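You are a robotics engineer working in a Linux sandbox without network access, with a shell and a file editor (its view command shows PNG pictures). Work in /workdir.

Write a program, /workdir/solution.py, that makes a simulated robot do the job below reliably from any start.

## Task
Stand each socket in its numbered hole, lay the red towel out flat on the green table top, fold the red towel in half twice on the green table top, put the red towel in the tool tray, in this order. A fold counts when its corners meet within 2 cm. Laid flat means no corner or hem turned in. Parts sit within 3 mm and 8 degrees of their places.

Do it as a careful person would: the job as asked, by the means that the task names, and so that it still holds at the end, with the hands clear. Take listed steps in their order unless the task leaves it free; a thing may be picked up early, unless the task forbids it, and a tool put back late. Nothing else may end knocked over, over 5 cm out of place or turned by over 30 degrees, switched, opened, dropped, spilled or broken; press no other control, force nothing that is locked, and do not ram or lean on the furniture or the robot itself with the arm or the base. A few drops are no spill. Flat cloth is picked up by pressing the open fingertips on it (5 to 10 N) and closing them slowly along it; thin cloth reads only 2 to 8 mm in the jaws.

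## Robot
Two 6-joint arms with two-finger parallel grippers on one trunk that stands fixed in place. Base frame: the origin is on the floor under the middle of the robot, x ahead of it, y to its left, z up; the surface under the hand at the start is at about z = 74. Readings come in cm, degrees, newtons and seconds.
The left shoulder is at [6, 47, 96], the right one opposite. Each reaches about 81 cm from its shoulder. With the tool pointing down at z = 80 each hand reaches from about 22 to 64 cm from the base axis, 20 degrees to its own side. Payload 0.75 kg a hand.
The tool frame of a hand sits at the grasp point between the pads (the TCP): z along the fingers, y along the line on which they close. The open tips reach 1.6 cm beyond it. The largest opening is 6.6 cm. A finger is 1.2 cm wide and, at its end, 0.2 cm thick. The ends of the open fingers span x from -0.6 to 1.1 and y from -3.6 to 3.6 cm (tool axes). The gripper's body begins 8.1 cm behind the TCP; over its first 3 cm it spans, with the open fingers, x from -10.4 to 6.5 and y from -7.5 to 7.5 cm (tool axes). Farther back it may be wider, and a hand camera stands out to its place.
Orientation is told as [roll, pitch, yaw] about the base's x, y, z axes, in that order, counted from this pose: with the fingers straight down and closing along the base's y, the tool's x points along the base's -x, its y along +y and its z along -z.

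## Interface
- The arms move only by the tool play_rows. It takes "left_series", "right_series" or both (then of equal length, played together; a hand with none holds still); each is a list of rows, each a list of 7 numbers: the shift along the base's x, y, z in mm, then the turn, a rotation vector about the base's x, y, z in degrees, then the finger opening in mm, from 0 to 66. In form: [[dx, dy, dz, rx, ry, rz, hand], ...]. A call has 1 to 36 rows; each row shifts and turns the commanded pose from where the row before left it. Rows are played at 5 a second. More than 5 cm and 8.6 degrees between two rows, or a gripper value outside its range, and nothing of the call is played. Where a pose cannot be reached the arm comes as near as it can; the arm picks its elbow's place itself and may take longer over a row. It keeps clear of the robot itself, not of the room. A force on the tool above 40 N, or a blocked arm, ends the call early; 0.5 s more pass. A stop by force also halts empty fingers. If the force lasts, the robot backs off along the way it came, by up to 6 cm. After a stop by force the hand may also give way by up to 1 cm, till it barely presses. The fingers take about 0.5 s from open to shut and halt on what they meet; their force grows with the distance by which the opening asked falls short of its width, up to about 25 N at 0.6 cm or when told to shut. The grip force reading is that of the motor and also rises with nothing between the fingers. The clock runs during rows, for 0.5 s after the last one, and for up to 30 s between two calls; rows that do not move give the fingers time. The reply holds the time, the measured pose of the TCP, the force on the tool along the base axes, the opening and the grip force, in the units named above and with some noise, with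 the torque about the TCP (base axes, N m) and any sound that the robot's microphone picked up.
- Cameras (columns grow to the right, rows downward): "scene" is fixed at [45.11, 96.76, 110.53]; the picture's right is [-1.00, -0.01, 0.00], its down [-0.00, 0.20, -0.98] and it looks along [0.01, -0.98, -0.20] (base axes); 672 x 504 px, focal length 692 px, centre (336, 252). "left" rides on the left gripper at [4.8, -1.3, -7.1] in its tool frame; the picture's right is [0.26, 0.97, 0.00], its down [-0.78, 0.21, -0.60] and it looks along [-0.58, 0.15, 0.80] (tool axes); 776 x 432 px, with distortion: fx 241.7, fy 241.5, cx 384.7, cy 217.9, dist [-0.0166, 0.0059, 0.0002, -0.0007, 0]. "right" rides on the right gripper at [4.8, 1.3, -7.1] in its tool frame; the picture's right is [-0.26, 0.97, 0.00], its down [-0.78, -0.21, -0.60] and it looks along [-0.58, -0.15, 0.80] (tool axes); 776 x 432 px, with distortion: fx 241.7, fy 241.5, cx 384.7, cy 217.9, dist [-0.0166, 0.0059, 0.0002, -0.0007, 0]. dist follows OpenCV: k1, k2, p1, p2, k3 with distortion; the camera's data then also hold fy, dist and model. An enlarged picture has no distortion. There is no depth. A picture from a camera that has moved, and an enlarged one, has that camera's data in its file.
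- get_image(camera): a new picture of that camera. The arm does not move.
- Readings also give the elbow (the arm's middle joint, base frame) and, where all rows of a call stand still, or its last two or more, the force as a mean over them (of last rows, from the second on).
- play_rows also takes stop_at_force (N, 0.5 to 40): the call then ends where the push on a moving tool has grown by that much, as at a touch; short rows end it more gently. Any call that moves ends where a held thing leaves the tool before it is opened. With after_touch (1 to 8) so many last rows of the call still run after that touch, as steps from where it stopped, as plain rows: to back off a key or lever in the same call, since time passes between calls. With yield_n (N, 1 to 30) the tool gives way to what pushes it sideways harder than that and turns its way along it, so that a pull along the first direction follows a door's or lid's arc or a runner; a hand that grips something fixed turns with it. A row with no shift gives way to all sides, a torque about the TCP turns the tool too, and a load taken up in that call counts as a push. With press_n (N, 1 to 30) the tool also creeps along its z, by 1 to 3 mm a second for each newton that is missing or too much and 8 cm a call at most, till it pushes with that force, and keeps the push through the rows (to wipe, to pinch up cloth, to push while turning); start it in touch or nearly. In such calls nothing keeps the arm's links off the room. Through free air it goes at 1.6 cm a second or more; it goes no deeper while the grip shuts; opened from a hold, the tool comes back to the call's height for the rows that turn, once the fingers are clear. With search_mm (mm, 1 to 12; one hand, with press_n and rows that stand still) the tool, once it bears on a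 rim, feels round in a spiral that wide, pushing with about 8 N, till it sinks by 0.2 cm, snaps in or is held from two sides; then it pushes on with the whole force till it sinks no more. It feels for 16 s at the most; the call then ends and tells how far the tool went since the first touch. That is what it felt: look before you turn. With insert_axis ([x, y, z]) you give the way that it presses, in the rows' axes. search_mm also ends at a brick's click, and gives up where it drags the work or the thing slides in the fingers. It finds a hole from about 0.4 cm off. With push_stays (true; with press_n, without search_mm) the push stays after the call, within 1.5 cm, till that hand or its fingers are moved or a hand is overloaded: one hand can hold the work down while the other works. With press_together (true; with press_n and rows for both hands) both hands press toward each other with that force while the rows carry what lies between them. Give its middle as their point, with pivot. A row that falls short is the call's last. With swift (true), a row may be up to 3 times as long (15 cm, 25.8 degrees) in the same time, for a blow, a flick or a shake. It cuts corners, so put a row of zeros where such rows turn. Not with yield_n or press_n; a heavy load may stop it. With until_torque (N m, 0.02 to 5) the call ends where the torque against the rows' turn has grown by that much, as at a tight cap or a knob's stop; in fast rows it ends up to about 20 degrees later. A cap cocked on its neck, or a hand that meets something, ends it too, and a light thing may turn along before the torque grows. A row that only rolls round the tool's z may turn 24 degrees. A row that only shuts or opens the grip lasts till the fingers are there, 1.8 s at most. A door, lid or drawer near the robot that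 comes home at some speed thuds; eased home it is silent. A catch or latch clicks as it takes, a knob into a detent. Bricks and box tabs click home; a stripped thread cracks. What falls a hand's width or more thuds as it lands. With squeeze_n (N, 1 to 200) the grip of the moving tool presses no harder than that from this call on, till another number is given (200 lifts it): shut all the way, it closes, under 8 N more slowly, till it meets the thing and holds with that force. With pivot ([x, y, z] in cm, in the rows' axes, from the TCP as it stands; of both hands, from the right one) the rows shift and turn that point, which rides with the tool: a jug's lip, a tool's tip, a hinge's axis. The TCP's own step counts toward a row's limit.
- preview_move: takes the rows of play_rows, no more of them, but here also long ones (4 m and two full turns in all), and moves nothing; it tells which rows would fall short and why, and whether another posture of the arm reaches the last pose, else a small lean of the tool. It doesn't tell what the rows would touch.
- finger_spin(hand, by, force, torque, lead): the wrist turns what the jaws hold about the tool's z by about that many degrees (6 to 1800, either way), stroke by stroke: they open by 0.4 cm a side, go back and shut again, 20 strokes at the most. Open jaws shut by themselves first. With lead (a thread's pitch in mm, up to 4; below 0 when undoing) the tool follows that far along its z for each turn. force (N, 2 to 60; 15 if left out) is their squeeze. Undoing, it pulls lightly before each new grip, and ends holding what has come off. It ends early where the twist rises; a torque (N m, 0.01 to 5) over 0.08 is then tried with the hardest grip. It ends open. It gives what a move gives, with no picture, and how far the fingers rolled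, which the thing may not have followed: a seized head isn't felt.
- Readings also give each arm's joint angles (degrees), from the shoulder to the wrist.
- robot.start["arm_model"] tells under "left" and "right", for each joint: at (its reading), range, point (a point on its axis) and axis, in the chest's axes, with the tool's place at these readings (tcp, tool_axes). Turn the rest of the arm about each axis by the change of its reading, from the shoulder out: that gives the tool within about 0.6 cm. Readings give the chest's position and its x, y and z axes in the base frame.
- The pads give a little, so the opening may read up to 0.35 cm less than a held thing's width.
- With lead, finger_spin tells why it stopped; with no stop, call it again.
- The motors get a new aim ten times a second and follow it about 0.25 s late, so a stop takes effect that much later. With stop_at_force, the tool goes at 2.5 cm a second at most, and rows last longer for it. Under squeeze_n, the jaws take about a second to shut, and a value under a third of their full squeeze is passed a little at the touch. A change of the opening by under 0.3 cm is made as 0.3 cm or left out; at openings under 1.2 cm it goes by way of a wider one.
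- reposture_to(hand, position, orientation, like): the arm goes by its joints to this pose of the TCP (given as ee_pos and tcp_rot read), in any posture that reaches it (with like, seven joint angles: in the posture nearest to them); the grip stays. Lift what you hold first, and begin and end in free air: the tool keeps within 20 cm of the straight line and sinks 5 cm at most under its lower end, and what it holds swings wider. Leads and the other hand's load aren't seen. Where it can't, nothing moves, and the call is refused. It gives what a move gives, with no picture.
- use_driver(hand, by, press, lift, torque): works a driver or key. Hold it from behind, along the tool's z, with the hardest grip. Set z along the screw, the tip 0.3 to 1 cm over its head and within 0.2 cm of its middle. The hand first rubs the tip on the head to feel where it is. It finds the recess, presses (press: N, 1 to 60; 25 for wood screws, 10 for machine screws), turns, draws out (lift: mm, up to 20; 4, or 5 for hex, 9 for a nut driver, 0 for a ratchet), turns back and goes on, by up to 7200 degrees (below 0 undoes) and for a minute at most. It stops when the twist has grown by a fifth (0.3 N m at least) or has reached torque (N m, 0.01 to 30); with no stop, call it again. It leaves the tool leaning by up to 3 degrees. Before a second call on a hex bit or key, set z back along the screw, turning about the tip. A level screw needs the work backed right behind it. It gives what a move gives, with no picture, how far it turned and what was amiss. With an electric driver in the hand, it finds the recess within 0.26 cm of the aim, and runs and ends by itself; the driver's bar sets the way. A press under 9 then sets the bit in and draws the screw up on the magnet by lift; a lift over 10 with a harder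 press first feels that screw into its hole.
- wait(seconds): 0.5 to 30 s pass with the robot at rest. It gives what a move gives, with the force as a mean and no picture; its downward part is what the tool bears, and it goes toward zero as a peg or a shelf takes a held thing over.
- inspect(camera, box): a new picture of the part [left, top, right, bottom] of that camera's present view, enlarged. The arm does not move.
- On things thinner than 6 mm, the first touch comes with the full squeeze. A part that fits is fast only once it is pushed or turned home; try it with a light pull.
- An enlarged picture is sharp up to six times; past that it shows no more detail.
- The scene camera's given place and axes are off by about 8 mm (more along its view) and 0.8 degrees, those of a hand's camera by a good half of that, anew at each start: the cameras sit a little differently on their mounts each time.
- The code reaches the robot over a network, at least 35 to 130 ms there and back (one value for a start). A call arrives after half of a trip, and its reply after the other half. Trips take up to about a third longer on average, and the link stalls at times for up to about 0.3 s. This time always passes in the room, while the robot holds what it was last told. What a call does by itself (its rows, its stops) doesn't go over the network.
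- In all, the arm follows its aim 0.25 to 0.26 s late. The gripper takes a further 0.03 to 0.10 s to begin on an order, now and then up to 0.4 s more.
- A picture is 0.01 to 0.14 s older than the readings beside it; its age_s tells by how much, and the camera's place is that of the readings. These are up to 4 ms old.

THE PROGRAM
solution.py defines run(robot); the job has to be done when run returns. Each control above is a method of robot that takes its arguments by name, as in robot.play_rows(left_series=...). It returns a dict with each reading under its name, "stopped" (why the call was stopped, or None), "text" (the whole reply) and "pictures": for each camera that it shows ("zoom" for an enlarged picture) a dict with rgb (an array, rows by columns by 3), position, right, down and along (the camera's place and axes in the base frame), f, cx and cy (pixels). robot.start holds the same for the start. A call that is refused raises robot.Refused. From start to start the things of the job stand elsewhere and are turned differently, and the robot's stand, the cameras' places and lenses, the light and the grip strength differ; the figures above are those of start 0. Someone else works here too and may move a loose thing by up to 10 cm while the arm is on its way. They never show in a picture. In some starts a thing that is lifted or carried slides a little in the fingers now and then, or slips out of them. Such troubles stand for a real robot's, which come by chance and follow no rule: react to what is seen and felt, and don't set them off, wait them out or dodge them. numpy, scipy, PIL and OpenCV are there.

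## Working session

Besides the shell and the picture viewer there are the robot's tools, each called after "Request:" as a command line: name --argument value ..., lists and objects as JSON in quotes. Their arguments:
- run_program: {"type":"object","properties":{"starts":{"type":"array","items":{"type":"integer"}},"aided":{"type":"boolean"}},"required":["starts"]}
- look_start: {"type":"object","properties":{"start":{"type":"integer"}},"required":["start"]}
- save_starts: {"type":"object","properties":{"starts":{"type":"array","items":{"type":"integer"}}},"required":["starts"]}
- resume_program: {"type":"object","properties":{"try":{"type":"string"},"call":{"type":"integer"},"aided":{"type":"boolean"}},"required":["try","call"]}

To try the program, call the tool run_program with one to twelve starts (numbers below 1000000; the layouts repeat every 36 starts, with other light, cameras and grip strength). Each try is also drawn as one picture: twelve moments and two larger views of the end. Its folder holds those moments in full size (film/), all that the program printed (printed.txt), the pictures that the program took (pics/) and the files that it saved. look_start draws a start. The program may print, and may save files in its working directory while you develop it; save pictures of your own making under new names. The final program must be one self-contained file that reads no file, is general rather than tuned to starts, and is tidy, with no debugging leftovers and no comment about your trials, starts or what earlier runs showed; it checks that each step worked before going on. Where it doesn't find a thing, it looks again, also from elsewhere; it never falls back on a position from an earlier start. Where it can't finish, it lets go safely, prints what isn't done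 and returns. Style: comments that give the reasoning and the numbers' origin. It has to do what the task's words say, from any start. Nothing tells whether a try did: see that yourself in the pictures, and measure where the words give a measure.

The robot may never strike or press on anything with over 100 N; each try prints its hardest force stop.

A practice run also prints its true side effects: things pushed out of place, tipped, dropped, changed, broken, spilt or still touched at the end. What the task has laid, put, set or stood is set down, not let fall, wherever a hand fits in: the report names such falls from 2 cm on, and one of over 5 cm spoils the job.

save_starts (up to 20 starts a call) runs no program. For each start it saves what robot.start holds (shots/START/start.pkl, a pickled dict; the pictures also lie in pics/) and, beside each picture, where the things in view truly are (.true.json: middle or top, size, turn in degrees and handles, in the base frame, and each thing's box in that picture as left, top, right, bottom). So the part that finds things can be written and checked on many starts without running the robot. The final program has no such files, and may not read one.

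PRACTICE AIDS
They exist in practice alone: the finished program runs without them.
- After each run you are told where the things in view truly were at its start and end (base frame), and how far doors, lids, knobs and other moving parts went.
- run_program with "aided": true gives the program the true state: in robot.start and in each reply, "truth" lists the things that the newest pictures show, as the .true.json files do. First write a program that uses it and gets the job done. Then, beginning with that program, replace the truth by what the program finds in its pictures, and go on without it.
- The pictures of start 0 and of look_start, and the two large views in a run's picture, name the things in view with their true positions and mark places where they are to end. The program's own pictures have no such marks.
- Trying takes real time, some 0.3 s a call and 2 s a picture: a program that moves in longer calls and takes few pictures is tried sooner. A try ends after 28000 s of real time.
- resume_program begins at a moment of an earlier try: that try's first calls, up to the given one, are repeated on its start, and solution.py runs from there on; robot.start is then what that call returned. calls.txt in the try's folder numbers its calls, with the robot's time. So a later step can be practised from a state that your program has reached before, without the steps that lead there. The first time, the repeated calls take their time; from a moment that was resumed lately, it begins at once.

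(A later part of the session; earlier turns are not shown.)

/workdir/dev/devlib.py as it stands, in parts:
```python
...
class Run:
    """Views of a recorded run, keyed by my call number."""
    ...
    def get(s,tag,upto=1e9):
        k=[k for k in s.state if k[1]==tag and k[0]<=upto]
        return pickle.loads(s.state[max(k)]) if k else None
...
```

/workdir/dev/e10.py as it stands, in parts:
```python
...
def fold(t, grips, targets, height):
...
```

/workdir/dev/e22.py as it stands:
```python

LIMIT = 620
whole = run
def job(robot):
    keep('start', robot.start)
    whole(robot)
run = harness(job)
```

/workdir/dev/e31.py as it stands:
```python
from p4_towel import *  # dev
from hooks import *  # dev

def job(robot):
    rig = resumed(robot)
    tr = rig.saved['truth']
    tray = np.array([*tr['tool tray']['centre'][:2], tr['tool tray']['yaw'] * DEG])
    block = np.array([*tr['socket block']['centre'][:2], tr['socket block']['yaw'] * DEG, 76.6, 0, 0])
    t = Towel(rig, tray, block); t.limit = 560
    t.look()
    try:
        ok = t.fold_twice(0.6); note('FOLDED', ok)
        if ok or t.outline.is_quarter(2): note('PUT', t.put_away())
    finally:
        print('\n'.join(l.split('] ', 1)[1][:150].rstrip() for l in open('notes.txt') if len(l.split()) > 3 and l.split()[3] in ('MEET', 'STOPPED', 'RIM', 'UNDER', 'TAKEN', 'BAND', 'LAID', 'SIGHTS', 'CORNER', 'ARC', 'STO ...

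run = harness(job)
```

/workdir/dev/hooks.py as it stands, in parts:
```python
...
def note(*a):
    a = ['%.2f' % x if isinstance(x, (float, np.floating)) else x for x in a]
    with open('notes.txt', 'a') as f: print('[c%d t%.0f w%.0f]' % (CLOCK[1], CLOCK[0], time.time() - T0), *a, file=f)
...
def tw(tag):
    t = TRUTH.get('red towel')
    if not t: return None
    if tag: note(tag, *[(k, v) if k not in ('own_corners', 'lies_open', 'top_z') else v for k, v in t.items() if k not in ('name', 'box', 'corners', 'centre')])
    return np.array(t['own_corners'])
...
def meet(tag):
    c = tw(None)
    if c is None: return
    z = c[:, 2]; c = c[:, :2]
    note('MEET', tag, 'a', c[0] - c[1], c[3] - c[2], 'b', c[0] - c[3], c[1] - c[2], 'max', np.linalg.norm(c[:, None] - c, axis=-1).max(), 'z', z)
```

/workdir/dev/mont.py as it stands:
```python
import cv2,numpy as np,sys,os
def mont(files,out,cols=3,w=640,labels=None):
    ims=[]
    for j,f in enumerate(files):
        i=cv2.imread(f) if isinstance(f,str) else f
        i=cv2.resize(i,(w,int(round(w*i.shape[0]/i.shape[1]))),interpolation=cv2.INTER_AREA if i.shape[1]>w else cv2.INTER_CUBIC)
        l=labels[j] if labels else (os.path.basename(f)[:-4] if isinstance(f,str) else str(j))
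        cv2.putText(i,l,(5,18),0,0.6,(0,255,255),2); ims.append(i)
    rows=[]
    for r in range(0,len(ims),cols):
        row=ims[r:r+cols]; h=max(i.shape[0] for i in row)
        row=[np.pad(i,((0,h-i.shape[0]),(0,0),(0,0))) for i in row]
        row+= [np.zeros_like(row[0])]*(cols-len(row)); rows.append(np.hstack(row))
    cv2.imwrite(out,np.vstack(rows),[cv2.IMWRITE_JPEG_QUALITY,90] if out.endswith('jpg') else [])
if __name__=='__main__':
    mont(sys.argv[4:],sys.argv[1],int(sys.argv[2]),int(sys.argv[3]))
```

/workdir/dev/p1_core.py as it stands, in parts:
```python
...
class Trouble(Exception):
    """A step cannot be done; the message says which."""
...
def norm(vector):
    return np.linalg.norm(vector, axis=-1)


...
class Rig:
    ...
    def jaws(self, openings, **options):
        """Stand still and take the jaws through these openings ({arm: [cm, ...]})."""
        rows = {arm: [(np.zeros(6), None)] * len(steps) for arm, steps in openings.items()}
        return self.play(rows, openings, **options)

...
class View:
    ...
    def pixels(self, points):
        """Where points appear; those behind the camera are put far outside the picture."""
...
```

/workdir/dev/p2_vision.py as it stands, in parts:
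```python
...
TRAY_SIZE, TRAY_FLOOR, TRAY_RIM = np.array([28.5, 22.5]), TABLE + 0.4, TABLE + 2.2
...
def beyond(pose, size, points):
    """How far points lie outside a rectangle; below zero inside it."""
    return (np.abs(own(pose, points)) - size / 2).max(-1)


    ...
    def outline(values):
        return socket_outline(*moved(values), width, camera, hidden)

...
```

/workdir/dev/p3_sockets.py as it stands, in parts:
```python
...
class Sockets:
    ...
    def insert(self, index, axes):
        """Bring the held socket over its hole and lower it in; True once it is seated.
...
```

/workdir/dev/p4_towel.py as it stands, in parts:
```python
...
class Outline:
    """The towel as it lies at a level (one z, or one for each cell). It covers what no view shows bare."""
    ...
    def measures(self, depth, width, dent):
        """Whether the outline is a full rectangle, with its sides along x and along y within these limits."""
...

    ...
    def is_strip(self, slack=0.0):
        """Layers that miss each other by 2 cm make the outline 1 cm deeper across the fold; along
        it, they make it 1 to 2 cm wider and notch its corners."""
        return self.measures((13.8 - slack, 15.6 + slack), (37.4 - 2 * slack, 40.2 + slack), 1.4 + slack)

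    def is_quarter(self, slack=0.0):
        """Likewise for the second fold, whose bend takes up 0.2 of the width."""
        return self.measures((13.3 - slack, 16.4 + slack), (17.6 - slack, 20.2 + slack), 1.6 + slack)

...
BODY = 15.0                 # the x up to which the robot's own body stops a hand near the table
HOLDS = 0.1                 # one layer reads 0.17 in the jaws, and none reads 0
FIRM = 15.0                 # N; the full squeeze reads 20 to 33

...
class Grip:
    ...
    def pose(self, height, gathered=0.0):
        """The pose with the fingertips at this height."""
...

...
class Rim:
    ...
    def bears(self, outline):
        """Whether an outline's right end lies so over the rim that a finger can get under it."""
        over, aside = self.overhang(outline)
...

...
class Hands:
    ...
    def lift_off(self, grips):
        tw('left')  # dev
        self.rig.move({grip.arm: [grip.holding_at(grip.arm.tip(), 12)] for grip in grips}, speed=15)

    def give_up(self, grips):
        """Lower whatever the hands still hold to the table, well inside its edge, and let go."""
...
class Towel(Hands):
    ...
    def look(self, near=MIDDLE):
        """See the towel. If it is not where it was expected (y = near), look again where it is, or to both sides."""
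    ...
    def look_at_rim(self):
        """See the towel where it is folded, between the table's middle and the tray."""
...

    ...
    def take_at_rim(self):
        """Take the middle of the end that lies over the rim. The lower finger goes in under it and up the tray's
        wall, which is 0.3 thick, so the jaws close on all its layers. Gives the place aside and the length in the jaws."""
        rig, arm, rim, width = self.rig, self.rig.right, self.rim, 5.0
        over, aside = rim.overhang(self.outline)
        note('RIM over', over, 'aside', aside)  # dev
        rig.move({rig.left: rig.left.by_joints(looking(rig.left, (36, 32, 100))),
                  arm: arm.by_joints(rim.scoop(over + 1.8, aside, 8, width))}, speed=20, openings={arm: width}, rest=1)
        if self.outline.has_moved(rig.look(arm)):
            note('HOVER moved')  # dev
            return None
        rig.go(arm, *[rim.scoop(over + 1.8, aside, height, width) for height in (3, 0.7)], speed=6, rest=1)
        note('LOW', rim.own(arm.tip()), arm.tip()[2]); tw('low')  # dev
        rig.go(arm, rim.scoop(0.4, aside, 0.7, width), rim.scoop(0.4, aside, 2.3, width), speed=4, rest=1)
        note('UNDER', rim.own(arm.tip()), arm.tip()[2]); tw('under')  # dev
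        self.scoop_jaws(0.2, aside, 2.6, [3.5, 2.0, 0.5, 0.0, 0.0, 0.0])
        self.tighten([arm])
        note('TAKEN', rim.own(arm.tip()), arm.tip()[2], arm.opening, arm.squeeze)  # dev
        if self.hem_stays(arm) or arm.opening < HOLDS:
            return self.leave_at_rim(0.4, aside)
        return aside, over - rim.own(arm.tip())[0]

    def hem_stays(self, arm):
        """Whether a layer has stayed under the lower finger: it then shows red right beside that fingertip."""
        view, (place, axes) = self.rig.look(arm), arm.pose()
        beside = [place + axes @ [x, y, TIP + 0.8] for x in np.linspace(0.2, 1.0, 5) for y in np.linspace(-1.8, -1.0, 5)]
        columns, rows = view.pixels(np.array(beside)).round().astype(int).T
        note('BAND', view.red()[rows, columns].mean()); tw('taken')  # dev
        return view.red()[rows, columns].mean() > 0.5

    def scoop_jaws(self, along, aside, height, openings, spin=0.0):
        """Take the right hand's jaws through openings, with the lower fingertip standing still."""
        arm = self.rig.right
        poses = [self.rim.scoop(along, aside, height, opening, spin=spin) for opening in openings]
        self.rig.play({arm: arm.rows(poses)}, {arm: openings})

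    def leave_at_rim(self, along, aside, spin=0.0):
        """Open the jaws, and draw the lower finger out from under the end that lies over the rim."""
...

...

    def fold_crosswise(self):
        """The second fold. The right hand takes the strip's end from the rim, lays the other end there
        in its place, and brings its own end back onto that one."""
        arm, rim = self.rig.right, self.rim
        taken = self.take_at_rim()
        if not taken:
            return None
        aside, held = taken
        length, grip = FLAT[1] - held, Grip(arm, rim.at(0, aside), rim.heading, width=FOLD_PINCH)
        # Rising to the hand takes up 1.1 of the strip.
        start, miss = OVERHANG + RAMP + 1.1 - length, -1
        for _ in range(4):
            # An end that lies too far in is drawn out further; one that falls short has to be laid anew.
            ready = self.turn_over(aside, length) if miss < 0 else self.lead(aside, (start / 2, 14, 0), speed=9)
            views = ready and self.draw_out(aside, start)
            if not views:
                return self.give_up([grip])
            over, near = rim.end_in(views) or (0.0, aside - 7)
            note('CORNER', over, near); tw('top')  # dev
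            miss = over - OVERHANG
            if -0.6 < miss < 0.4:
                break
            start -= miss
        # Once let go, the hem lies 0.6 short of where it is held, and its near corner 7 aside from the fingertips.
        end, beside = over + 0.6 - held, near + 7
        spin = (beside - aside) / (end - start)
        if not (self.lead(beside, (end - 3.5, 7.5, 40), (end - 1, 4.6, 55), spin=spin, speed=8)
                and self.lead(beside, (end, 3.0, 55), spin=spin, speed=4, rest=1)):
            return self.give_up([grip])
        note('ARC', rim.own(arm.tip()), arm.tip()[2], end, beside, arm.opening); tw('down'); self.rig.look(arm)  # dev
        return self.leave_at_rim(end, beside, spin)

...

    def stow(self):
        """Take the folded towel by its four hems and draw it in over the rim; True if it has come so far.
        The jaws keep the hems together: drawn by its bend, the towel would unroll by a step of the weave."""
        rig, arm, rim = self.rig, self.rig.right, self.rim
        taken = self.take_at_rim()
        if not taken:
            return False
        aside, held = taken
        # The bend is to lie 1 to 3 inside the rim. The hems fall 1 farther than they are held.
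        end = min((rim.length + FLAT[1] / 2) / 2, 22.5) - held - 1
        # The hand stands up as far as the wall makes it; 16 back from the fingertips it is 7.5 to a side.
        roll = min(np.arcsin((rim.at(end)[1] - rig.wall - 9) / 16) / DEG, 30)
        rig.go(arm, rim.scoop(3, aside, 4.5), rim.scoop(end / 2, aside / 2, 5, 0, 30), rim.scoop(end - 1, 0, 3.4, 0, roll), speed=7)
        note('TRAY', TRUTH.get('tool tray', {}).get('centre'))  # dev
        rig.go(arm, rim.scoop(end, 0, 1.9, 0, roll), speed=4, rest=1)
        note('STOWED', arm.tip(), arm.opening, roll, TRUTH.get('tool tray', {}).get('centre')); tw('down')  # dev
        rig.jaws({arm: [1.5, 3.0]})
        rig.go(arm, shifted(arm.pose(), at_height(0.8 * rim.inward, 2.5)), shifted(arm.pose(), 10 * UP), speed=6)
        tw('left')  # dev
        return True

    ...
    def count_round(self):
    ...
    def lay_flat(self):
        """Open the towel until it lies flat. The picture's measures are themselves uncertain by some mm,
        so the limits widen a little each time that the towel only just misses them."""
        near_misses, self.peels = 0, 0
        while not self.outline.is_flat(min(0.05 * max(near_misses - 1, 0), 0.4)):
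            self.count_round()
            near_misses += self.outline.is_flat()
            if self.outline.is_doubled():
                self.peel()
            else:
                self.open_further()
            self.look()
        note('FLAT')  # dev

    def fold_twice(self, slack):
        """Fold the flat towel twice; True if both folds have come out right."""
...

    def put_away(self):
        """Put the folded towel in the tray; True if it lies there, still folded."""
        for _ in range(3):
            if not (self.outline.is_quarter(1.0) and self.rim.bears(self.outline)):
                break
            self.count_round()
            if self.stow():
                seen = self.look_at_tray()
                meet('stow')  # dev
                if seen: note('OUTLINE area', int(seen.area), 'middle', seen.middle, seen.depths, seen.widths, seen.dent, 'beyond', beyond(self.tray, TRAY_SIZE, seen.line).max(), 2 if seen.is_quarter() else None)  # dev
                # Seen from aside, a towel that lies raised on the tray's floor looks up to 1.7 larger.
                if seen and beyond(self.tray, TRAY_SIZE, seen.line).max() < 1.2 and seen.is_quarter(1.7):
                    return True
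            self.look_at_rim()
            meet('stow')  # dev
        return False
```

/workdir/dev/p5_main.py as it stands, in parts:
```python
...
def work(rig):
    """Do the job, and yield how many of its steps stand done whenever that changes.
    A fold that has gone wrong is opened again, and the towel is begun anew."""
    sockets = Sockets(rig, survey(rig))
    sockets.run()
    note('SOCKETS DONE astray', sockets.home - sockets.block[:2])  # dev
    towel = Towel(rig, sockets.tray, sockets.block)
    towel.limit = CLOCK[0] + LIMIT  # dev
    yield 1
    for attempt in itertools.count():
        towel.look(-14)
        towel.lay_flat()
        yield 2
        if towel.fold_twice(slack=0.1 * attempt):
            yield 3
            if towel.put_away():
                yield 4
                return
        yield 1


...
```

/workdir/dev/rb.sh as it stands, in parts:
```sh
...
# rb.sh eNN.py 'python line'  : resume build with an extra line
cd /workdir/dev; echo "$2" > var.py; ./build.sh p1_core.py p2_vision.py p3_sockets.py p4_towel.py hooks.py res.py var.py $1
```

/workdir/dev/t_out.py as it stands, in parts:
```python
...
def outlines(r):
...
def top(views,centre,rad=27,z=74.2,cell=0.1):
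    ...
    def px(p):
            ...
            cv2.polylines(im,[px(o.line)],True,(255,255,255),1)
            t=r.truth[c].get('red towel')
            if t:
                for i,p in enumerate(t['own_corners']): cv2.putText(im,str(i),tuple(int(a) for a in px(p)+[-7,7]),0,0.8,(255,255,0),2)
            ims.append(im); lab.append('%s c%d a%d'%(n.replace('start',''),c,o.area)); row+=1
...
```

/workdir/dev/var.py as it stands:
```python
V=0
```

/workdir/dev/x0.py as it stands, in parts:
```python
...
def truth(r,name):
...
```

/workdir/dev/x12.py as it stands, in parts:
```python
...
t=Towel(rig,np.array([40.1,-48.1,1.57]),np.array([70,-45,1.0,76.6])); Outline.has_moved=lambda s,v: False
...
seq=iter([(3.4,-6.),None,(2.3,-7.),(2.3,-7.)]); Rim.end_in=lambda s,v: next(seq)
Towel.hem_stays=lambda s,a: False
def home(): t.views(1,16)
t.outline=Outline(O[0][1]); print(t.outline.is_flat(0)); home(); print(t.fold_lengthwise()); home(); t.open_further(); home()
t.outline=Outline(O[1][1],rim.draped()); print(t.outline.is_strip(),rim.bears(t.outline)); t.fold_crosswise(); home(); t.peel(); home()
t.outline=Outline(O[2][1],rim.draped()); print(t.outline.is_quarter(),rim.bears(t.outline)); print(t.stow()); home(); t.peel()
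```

View /workdir/v/a.jpg

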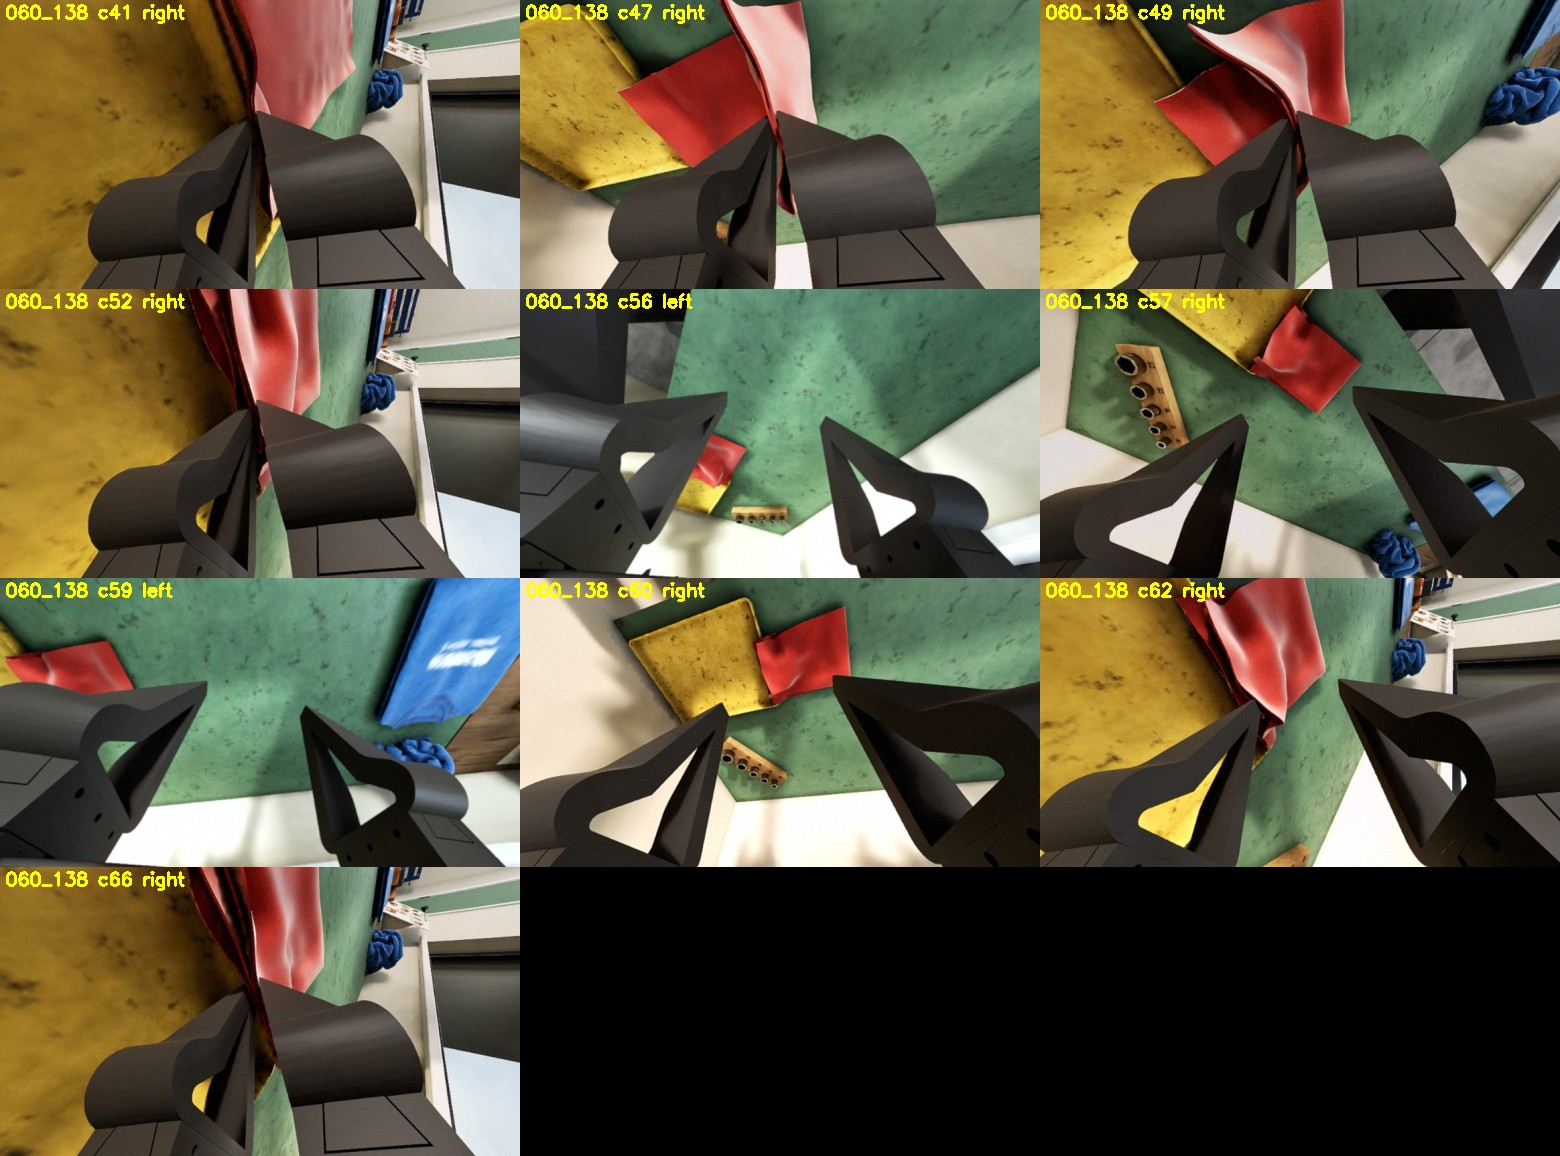

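```bash
cd /workdir/dev && python3 - <<'P'
s=open('p4_towel.py').read()
def rep(a,b):
    global s
    assert s.count(a)==1,(a,s.count(a)); s=s.replace(a,b)
rep('''        wall, which is 0.3 thick, so the jaws close on all its layers. Gives the place aside and the length in the jaws."""''',
'''        wall, which is 0.3 thick, so the jaws close on all its layers. Gives the place aside and the length
        in the jaws, or None if the towel has moved meanwhile."""''')
rep('''        if self.hem_stays(arm) or arm.opening < HOLDS:
            return self.leave_at_rim(0.4, aside)
        return aside''','''        return aside''')
rep('''    def hem_stays(self, arm):
        """Whether a layer has stayed under the lower finger: it then shows red right beside that fingertip."""
        view, (place, axes) = self.rig.look(arm), arm.pose()
''','''    def hem_stays(self):
        """Whether a layer has stayed under the lower finger: it then shows red right beside that fingertip."""
        view, (place, axes) = self.rig.look(self.rig.right), self.rig.right.pose()
''')
rep('''    def fold_crosswise(self):
        """The second fold. The right hand takes the strip's end from the rim, lays the other end there
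        in its place, and brings its own end back onto that one."""
        arm, rim = self.rig.right, self.rim
        taken = self.take_at_rim()
        if not taken:
            return None
        aside, held = taken
        length,''','''    def fold_crosswise(self, aside, held):
        """The second fold. The right hand, which has taken the strip's end from the rim, lays the other
        end there in its place, and brings its own end back onto that one."""
        arm, rim = self.rig.right, self.rim
        aside = aside / 2 - 1.5     # the free end hangs some 1.5 toward the side of the first fold
        length,''')
rep('''        # Once let go, the hem lies 0.6 short of where it is held, and its near corner 7 aside from the fingertips.
        end, beside = over + 0.6 - held, near + 7''','''        # Once let go, the hem lies 0.8 short of where it is held, and its near corner 7 aside from the fingertips.
        end, beside = over + 0.8 - held, near + 7''')
rep('''    def stow(self):
        """Take the folded towel by its four hems and draw it in over the rim; True if it has come so far.
        The jaws keep the hems together: drawn by its bend, the towel would unroll by a step of the weave."""
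        rig, arm, rim = self.rig, self.rig.right, self.rim
        taken = self.take_at_rim()
        if not taken:
            return False
        aside, held = taken
''','''    def stow(self, aside, held):
        """Draw the folded towel in over the rim by its four hems. The jaws keep these together:
        drawn by its bend, the towel would unroll by a step of the weave."""
        rig, arm, rim = self.rig, self.rig.right, self.rim
''')
rep('''        tw('left')  # dev
        return True

    def look_at_tray''','''        tw('left')  # dev

    def look_at_tray''')
rep('''                self.count_round()
                self.fold_crosswise()
                self.look_at_rim()
''','''                self.count_round()
                taken = self.take_at_rim()
                if taken and not self.hem_stays() and self.rig.right.opening > HOLDS:
                    self.fold_crosswise(*taken)
                elif taken:
                    self.leave_at_rim(0.4, taken[0])
                self.look_at_rim()
''')
a=s.index("    def put_away(self):")
s=s[:a]+'''    def put_away(self, slack):
        """Put the folded towel in the tray; True if it lies there, still folded. That the jaws get all four
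        hems also proves that these meet; where they get only one half's, that half is laid anew."""
        arm, allowed = self.rig.right, slack
        for _ in range(4):
            if not (self.outline.is_quarter(allowed) and self.rim.bears(self.outline)):
                break
            self.count_round()
            taken = self.take_at_rim()
            if taken and not self.hem_stays() and arm.opening > TWO_LAYERS[1]:
                self.stow(*taken)
                seen = self.look_at_tray()
                meet('stow')  # dev
                if seen: note('OUTLINE area', int(seen.area), 'middle', seen.middle, seen.depths, seen.widths, seen.dent, 'beyond', beyond(self.tray, TRAY_SIZE, seen.line).max(), 2 if seen.is_quarter() else None)  # dev
                # Seen from aside, a towel that lies raised on the tray's floor looks up to 1.7 larger.
                if seen and beyond(self.tray, TRAY_SIZE, seen.line).max() < 1.2 and seen.is_quarter(1.7):
                    return True
            elif taken and TWO_LAYERS[0] < arm.opening <= TWO_LAYERS[1]:
                self.fold_crosswise(*taken)
            elif taken:
                self.leave_at_rim(0.4, taken[0])
            self.look_at_rim()
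            meet('stow')  # dev
        return False
'''
s=s.replace('''        arm, allowed = self.rig.right, slack
        for _ in range(4):
            if not (self.outline.is_quarter(allowed) and''','''        arm = self.rig.right
        for _ in range(4):
            if not (self.outline.is_quarter(slack) and''')
rep("HOLDS = 0.1                 # one layer reads 0.17 in the jaws, and none reads 0\n","HOLDS = 0.1                 # one layer reads 0.13 to 0.17 in the jaws, and none reads 0\nTWO_LAYERS = 0.18, 0.28     # two read 0.19 to 0.24, and four from 0.38 on\n")
rep("self.measures((13.8 - slack, 15.6 + slack)","self.measures((14.1 - slack, 15.6 + slack)")
rep("self.measures((13.3 - slack, 16.4 + slack), (17.6 - slack, 20.2 + slack), 1.6 + slack)","self.measures((13.3 - slack, 15.8 + slack), (17.4 - slack, 20.2 + slack), 1.4 + slack)")
open('p4_towel.py','w').write(s)
s=open('p5_main.py').read()
rep('''        if towel.fold_twice(slack=0.1 * attempt):
            yield 3
            if towel.put_away():''','''        if towel.fold_twice(slack=0.1 * attempt):
            yield 3
            if towel.put_away(slack=0.1 * attempt):''')
open('p5_main.py','w').write(s)
s=open('e31.py').read(); s=s.replace("t.put_away()","t.put_away(0.6)"); open('e31.py','w').write(s)
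s=open('x12.py').read(); s=s.replace("t.fold_crosswise()","t.fold_crosswise(*t.take_at_rim())").replace("t.stow()","t.stow(*t.take_at_rim())").replace("lambda s,a: False","lambda s: False"); open('x12.py','w').write(s)
P
python3 x12.py 2>&1 | grep -v "^pinch" | tail -12; python3 t_end3.py '056_start158' | cut -c1-1500; python3 t_out.py 14 '056_start158' >/dev/null 2>&1; python3 - <<'P'
import sys; sys.path.insert(0,'/workdir/dev'); sys.argv=['x']
from t_out import *
r=Run('056_start158'); ims=[];lab=[]
for c,views in outlines(r)[1:16]:
    o=Outline(views); im,px=top(views,o.middle); t=r.truth[c].get('red towel')
    for i,p in enumerate(t['own_corners']): cv2.putText(im,str(i),tuple(int(a) for a in px(p)+[-7,7]),0,0.8,(255,255,0),2)
    ims.append(im); lab.append('c%d a%d d%.1f'%(c,o.area,o.dent))
mont(ims,'/workdir/v/a.jpg',5,310,lab)
P
```

```text
PEEL left [0 1] [36.2  2.5]
TRAIL left
True True
RIM over 2.70 aside 0.12
LOW [3.1 0.1] 76.75
UNDER [-1.   0.1] 78.35
TAKEN [0.2 0.1] 76.60 0.25 25
TRAY None
STOWED [ 40.1 -52.9  75.9] 0.25 6.28 None
None
PEEL right [-1  0] [ 32.6 -20.4]
TRAIL right
056158 -- 651 :354 D:512 2No:1126d2.2 12i:1120d2.2 01i:1059 12i:1125d2.2 30o:1144d1.6 21i:1150d1.8 01i:1062 12i:1128d1.8 30X:1135d1.4 30o:1133d1.6 21i:1131d1.5 01i:1146d1.8 12i:1145d1.8
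```

View /workdir/v/a.jpg

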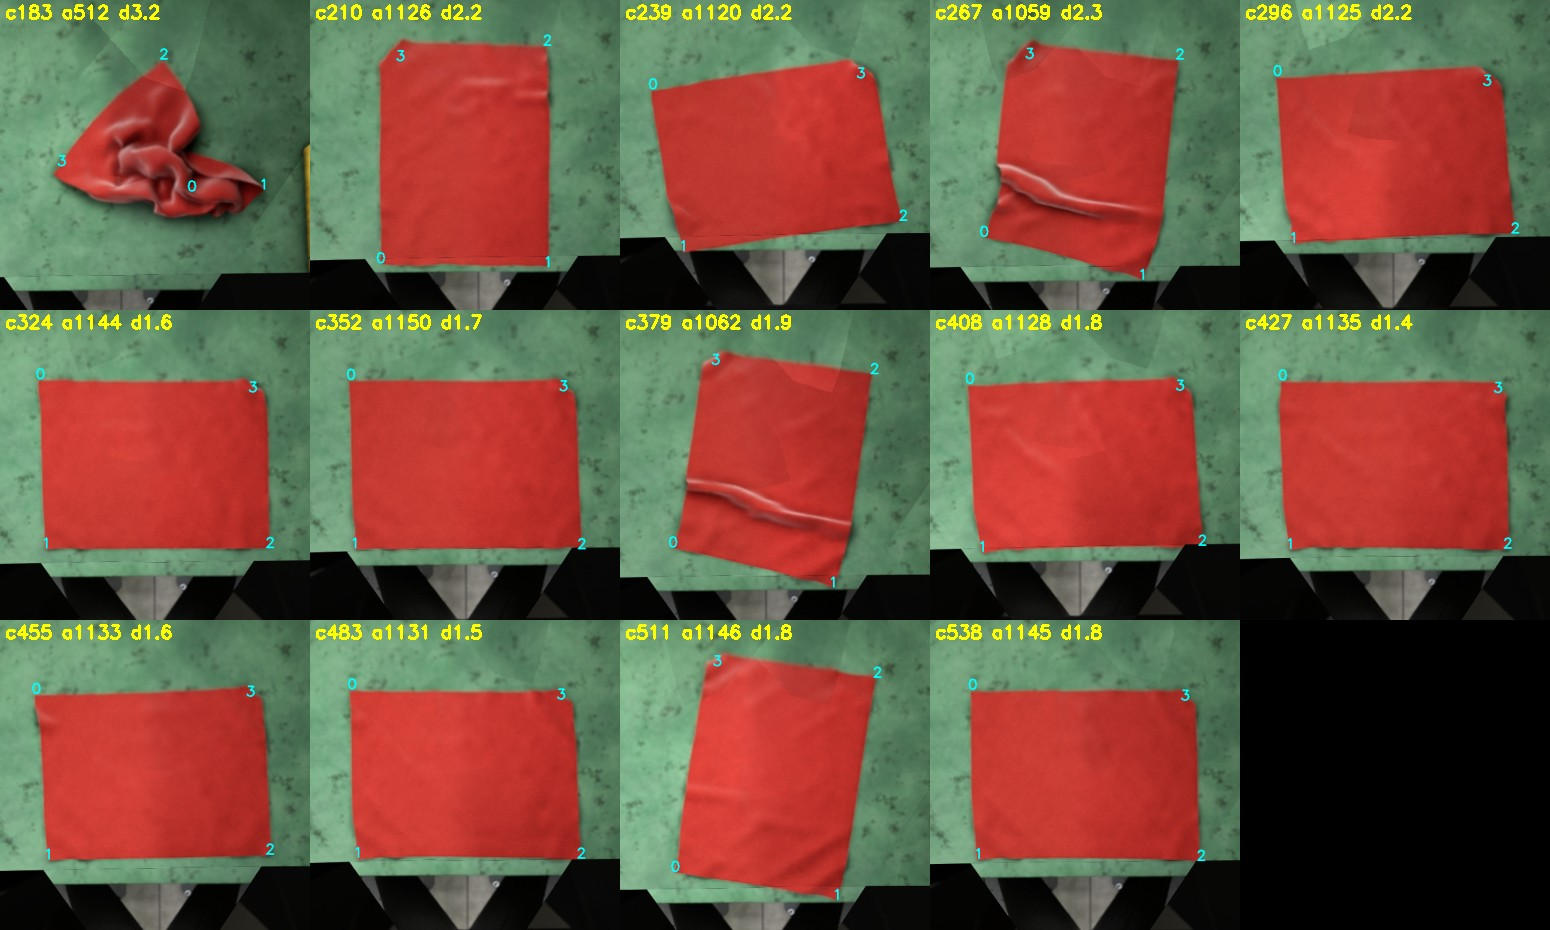

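```bash
cd /workdir/dev && python3 - <<'P'
import sys; sys.path.insert(0,'/workdir/dev'); sys.argv=['x']
from t_out import *
r=Run('056_start158'); ims=[];lab=[]
for c,views in outlines(r)[2:16]:
    t=r.truth[c].get('red towel'); print(c,t['own_corners'][3],end='; ')
for c in r.V:
    if c<200: continue
    t=r.truth[c].get('red towel'); v=r.V[c]
    if not t: continue
    p=np.array(t['own_corners'][3]); d=norm(v.pose()[0]-p)
    if d<24 and p[2]<76:
        u=v.pixels(p[None])[0].astype(int); im=cv2.imread(r.files[c]); 
        if 50<u[0]<726 and 10<u[1]<380:
            im=cv2.copyMakeBorder(im,70,70,70,70,0); ims.append(cv2.resize(im[u[1]:u[1]+140,u[0]:u[0]+140],(380,380),interpolation=cv2.INTER_CUBIC)); lab.append('c%d d%.0f'%(c,d))
print(len(ims))
mont(ims[:8],'/workdir/v/a.jpg',4,380,lab[:8])
P
```

```text
210 [61.9, 13.4, 74.1]; 239 [55.0, -13.8, 74.1]; 267 [63.9, 8.2, 74.1]; 296 [54.3, -16.7, 74.1]; 324 [57.2, -17.4, 74.1]; 352 [55.4, -17.1, 74.1]; 379 [64.4, 8.4, 74.1]; 408 [54.9, -17.7, 74.1]; 427 [56.1, -16.7, 74.1]; 455 [57.7, -16.2, 74.1]; 483 [55.7, -16.5, 74.1]; 511 [66.3, 7.7, 74.1]; 538 [55.8, -16.7, 74.1]; 3
```

View /workdir/v/a.jpg

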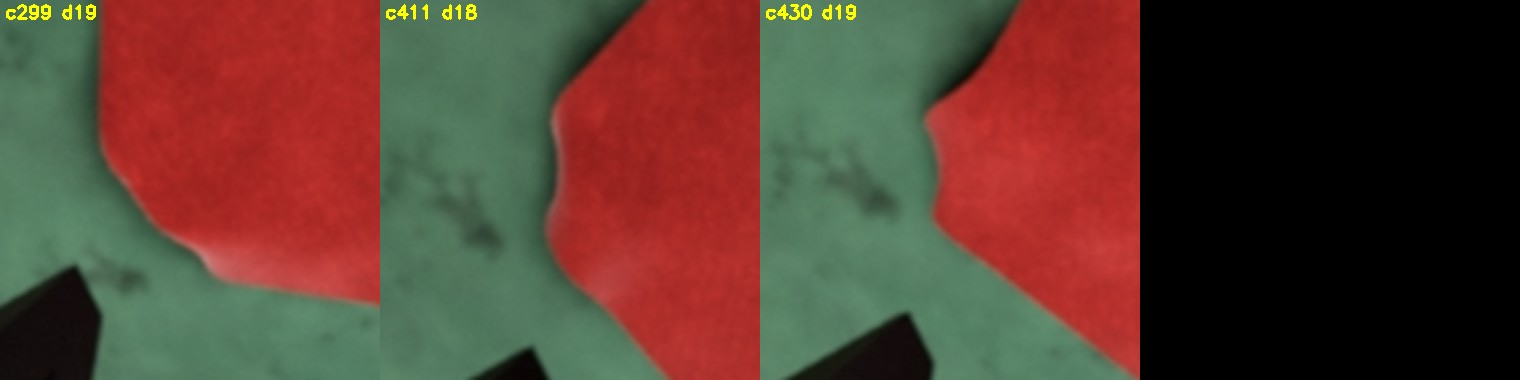

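```bash
cd /workdir/dev && for r in 036 042 050 056; do python3 t_end3.py "${r}_*" | cut -c1-330; done
```

```text
036120 OK 135 :319 D:614 23o:921 12i:1141d0.5
036121 OK 462 :423 D:421 2No:951 12i:1119d1.7 30o:1152d1.8 21i:1160d1.8 D:1106d1.9 30o:1049 21i:1127d1.4 21i:1146d1.5 30o:1156d0.7
036122 OK 203 :355 D:566 D:612 12o:954 03i:1126d0.7 12o:1163d0.5
036123 OK 215 :323 D:339 23o:556 03X:570 03i:1017 12o:1148d0.5
036124 OK 218 :310 D:351 N3i:475 D:471 1No:1099d0.8 03i:1133d0.7
036125 OK 164 :320 :359 :359 D:610 N3o:810 30i:1140d0.5
036126 OK 118 :369 D:744 D:772 12o:1159d0.6
036127 OK 154 :281 13o:419 03i:1082 12o:1157d0.5
036128 OK 318 :395 D:571 23o:877 N2i:1084 30o:1131d0.8 21i:1147d1.0 30o:1148d1.1 21i:1159d0.7
036129 old 117 :349 D:655 D:737 12o:1150d0.9
036130 OK 230 :376 D:471 23o:991 10i:1036 12i:1123d1.1 30o:1132d0.5
036131 OK 110 :339 D:645 D:795 12o:1143d0.8
042132 OK 205 :327 D:426 N3o:708 3Ni:779 D:997 12o:1138d0.7
042133 OK 283 :322 :438 :431 D:505 23o:937 30X:960 30i:1133d2.4 12o:1125d0.9 03i:1139d0.6
042134 OK 277 :278 D:429 D:584 PT:421 N2o:844 03i:1099d0.8 12X:1111d0.8 12o:1143d0.7
042135 OK 231 :294 D:303 PT:639 N3i:932 12o:1098d1.8 03i:1141d0.6
042136 -- 756 :321 D:278 1No:322 12i:322 PT:325 N3i:378 PT:341 0No:511 PT:425 PT:446 0No:447 D:476 0No:469 0Ni:428 03o:913 12i:1109d0.8 12i:1122d0.8
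042137 OK 228 :384 D:416 23o:952 1Ni:1023 30o:1081 12i:1134d0.5
042138 OK 111 :330 D:687 D:821 12o:1148d0.8
042139 -- 747 :330 D:601 D:803 2Ni:358 10X:362 10X:389 21o:694 23o:642 PT:556 N3i:431 N3o:508 N3i:687 N2o:731 D:875 03i:888 D:947 D:969 03i:1113d3.6 03i:1110d3.8
042140 OK 130 :318 D:529 23o:1055 12i:1130d0.8
042141 OK 159 :335 D:693 D:722 12o:1031 03i:1155d0.7
042142 OK 158 :343 D:618 D:760 12o:1093d3.3 03i:1139d0.6
042143 OK 120 :367 D:754 D:781 12o:1150d0.5
050144 OK 132 :377 D:684 12o:1113d3.1 03i:1148d0.8
050145 OK 350 :315 D:354 23o:752 30i:1031 12o:1069 03i:1063 03i:1122d0.9 12X:1111d1.3 12o:1128d0.6
050146 -- 443 :335 D:452 23o:808 12i:759 3No:876 21i:1117d1.2 01i:1067 12i:1136d1.1 30X:1111d2.1 21i:1141d1.1 30o:1131d1.7
050147 OK 234 :374 D:435 23o:1112d1.1 12i:1074 30o:1113d1.1 21i:1147d0.8
050148 OK 222 :304 :378 :364 D:645 23o:1078 30i:929 12o:1156d0.4
050149 -- 452 :370 D:476 23o:931 12i:1107d2.3 N0o:1135d2.4 21i:1136d2.4 01i:984 2No:1041 D:1015 10i:969 D:999
050150 OK 247 :308 23o:851 10i:823 23o:1125d1.2 30i:1138d1.1 12o:1148d0.4
050151 -- 437 :311 D:301 D:384 23o:518 02i:631 D:629 12o:476 12o:489 D:496 D:457 12o:474
050152 OK 347 :332 23i:621 1No:826 N3i:935 2No:933 3Ni:1007 32i:1029 30i:1133d0.7
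050153 OK 201 :311 23o:945 10i:1052 30i:1144d1.1 12o:1148d0.4
050154 OK 332 :328 D:499 2No:921 3Ni:1106d1.7 12o:1138d1.1 01i:990 N3i:1084 12o:1151d0.6
050155 OK 134 :347 D:395 23o:1114d0.7 30i:1135d0.9
056156 OK 186 :320 D:593 23o:1028 10i:1067 12i:1155d0.4
056157 OK 111 :421 D:579 D:741 12o:1135d0.5
056158 -- 651 :354 D:512 2No:1126d2.2 12i:1120d2.2 01i:1059 12i:1125d2.2 30o:1144d1.6 21i:1150d1.8 01i:1062 12i:1128d1.8 30X:1135d1.4 30o:1133d1.6 21i:1131d1.5 01i:1146d1.8 12i:1145d1.8
056159 OK 191 :321 D:354 23o:923 30i:755 03i:1127d0.8
056160 OK 273 :313 D:294 13o:615 23X:633 01i:834 30i:1132d0.9 12o:1141d0.7
056161 OK 131 :321 :427 23o:1140d0.6 12i:1162d0.5
056162 OK 119 :307 D:559 D:715 12o:1141d0.5
056163 OK 299 :279 13o:930 10i:1028 23o:1127d0.8 12i:1135d0.9 30o:1109d0.9 21i:1145d0.5
056164 OK 357 :395 D:567 23o:1086 D:1111d2.2 23o:1115d1.9 12i:1163d1.6 01i:980 23o:1158d0.5 12i:1152d0.7
056175 OK 387 :332 D:555 D:587 12X:668 D:750 2Ni:498 31X:548 D:570 23o:858 30i:1081 12o:1139d0.7
056179 OK 113 :381 D:751 D:760 12o:1158d0.5
056180 OK 224 :384 D:533 23o:735 23o:838 23o:1017 30i:1146d0.7
```

```bash
cd /workdir/dev && sed -i 's/LIMIT = 620/LIMIT = 580/' e22.py && python3 - <<'P'
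s=open('p4_towel.py').read()
a="""            self.count_round()
            near_misses +="""
assert s.count(a)==1
s=s.replace(a,"""            self.count_round()
            if CLOCK[0] > self.limit - 160: raise Trouble('time')  # dev
            near_misses +=""")
open('p4_towel.py','w').write(s)
P
cp p4_towel.py p4_towel_061.py; ./build.sh p1_core.py p2_vision.py p3_sockets.py p4_towel.py hooks.py p5_main.py e22.py; sed -n '/def fold_twice/,$p' p4_towel.py | head -32
```

```text
2540 lines
    def fold_twice(self, slack):
        """Fold the flat towel twice; True if both folds have come out right."""
        self.look_at_tray()
        while self.outline.is_flat():
            self.count_round()
            if self.fold_lengthwise():
                self.look_at_rim()
            else:
                self.look()
            meet('fold1')  # dev
        folded = self.outline.is_strip(slack)
        for _ in range(2):
            if folded and self.outline.is_strip(slack + 0.7) and self.rim.bears(self.outline):
                self.count_round()
                taken = self.take_at_rim()
                if taken and not self.hem_stays() and self.rig.right.opening > HOLDS:
                    self.fold_crosswise(*taken)
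                elif taken:
                    self.leave_at_rim(0.4, taken[0])
                self.look_at_rim()
                meet('fold2')  # dev
        return folded and self.outline.is_quarter(slack)

    def put_away(self, slack):
        """Put the folded towel in the tray; True if it lies there, still folded. That the jaws get all four
        hems also proves that these meet; where they get only one half's, that half is laid anew."""
        arm = self.rig.right
        for _ in range(4):
            if not (self.outline.is_quarter(slack) and self.rim.bears(self.outline)):
                break
            self.count_round()
            taken = self.take_at_rim()
```

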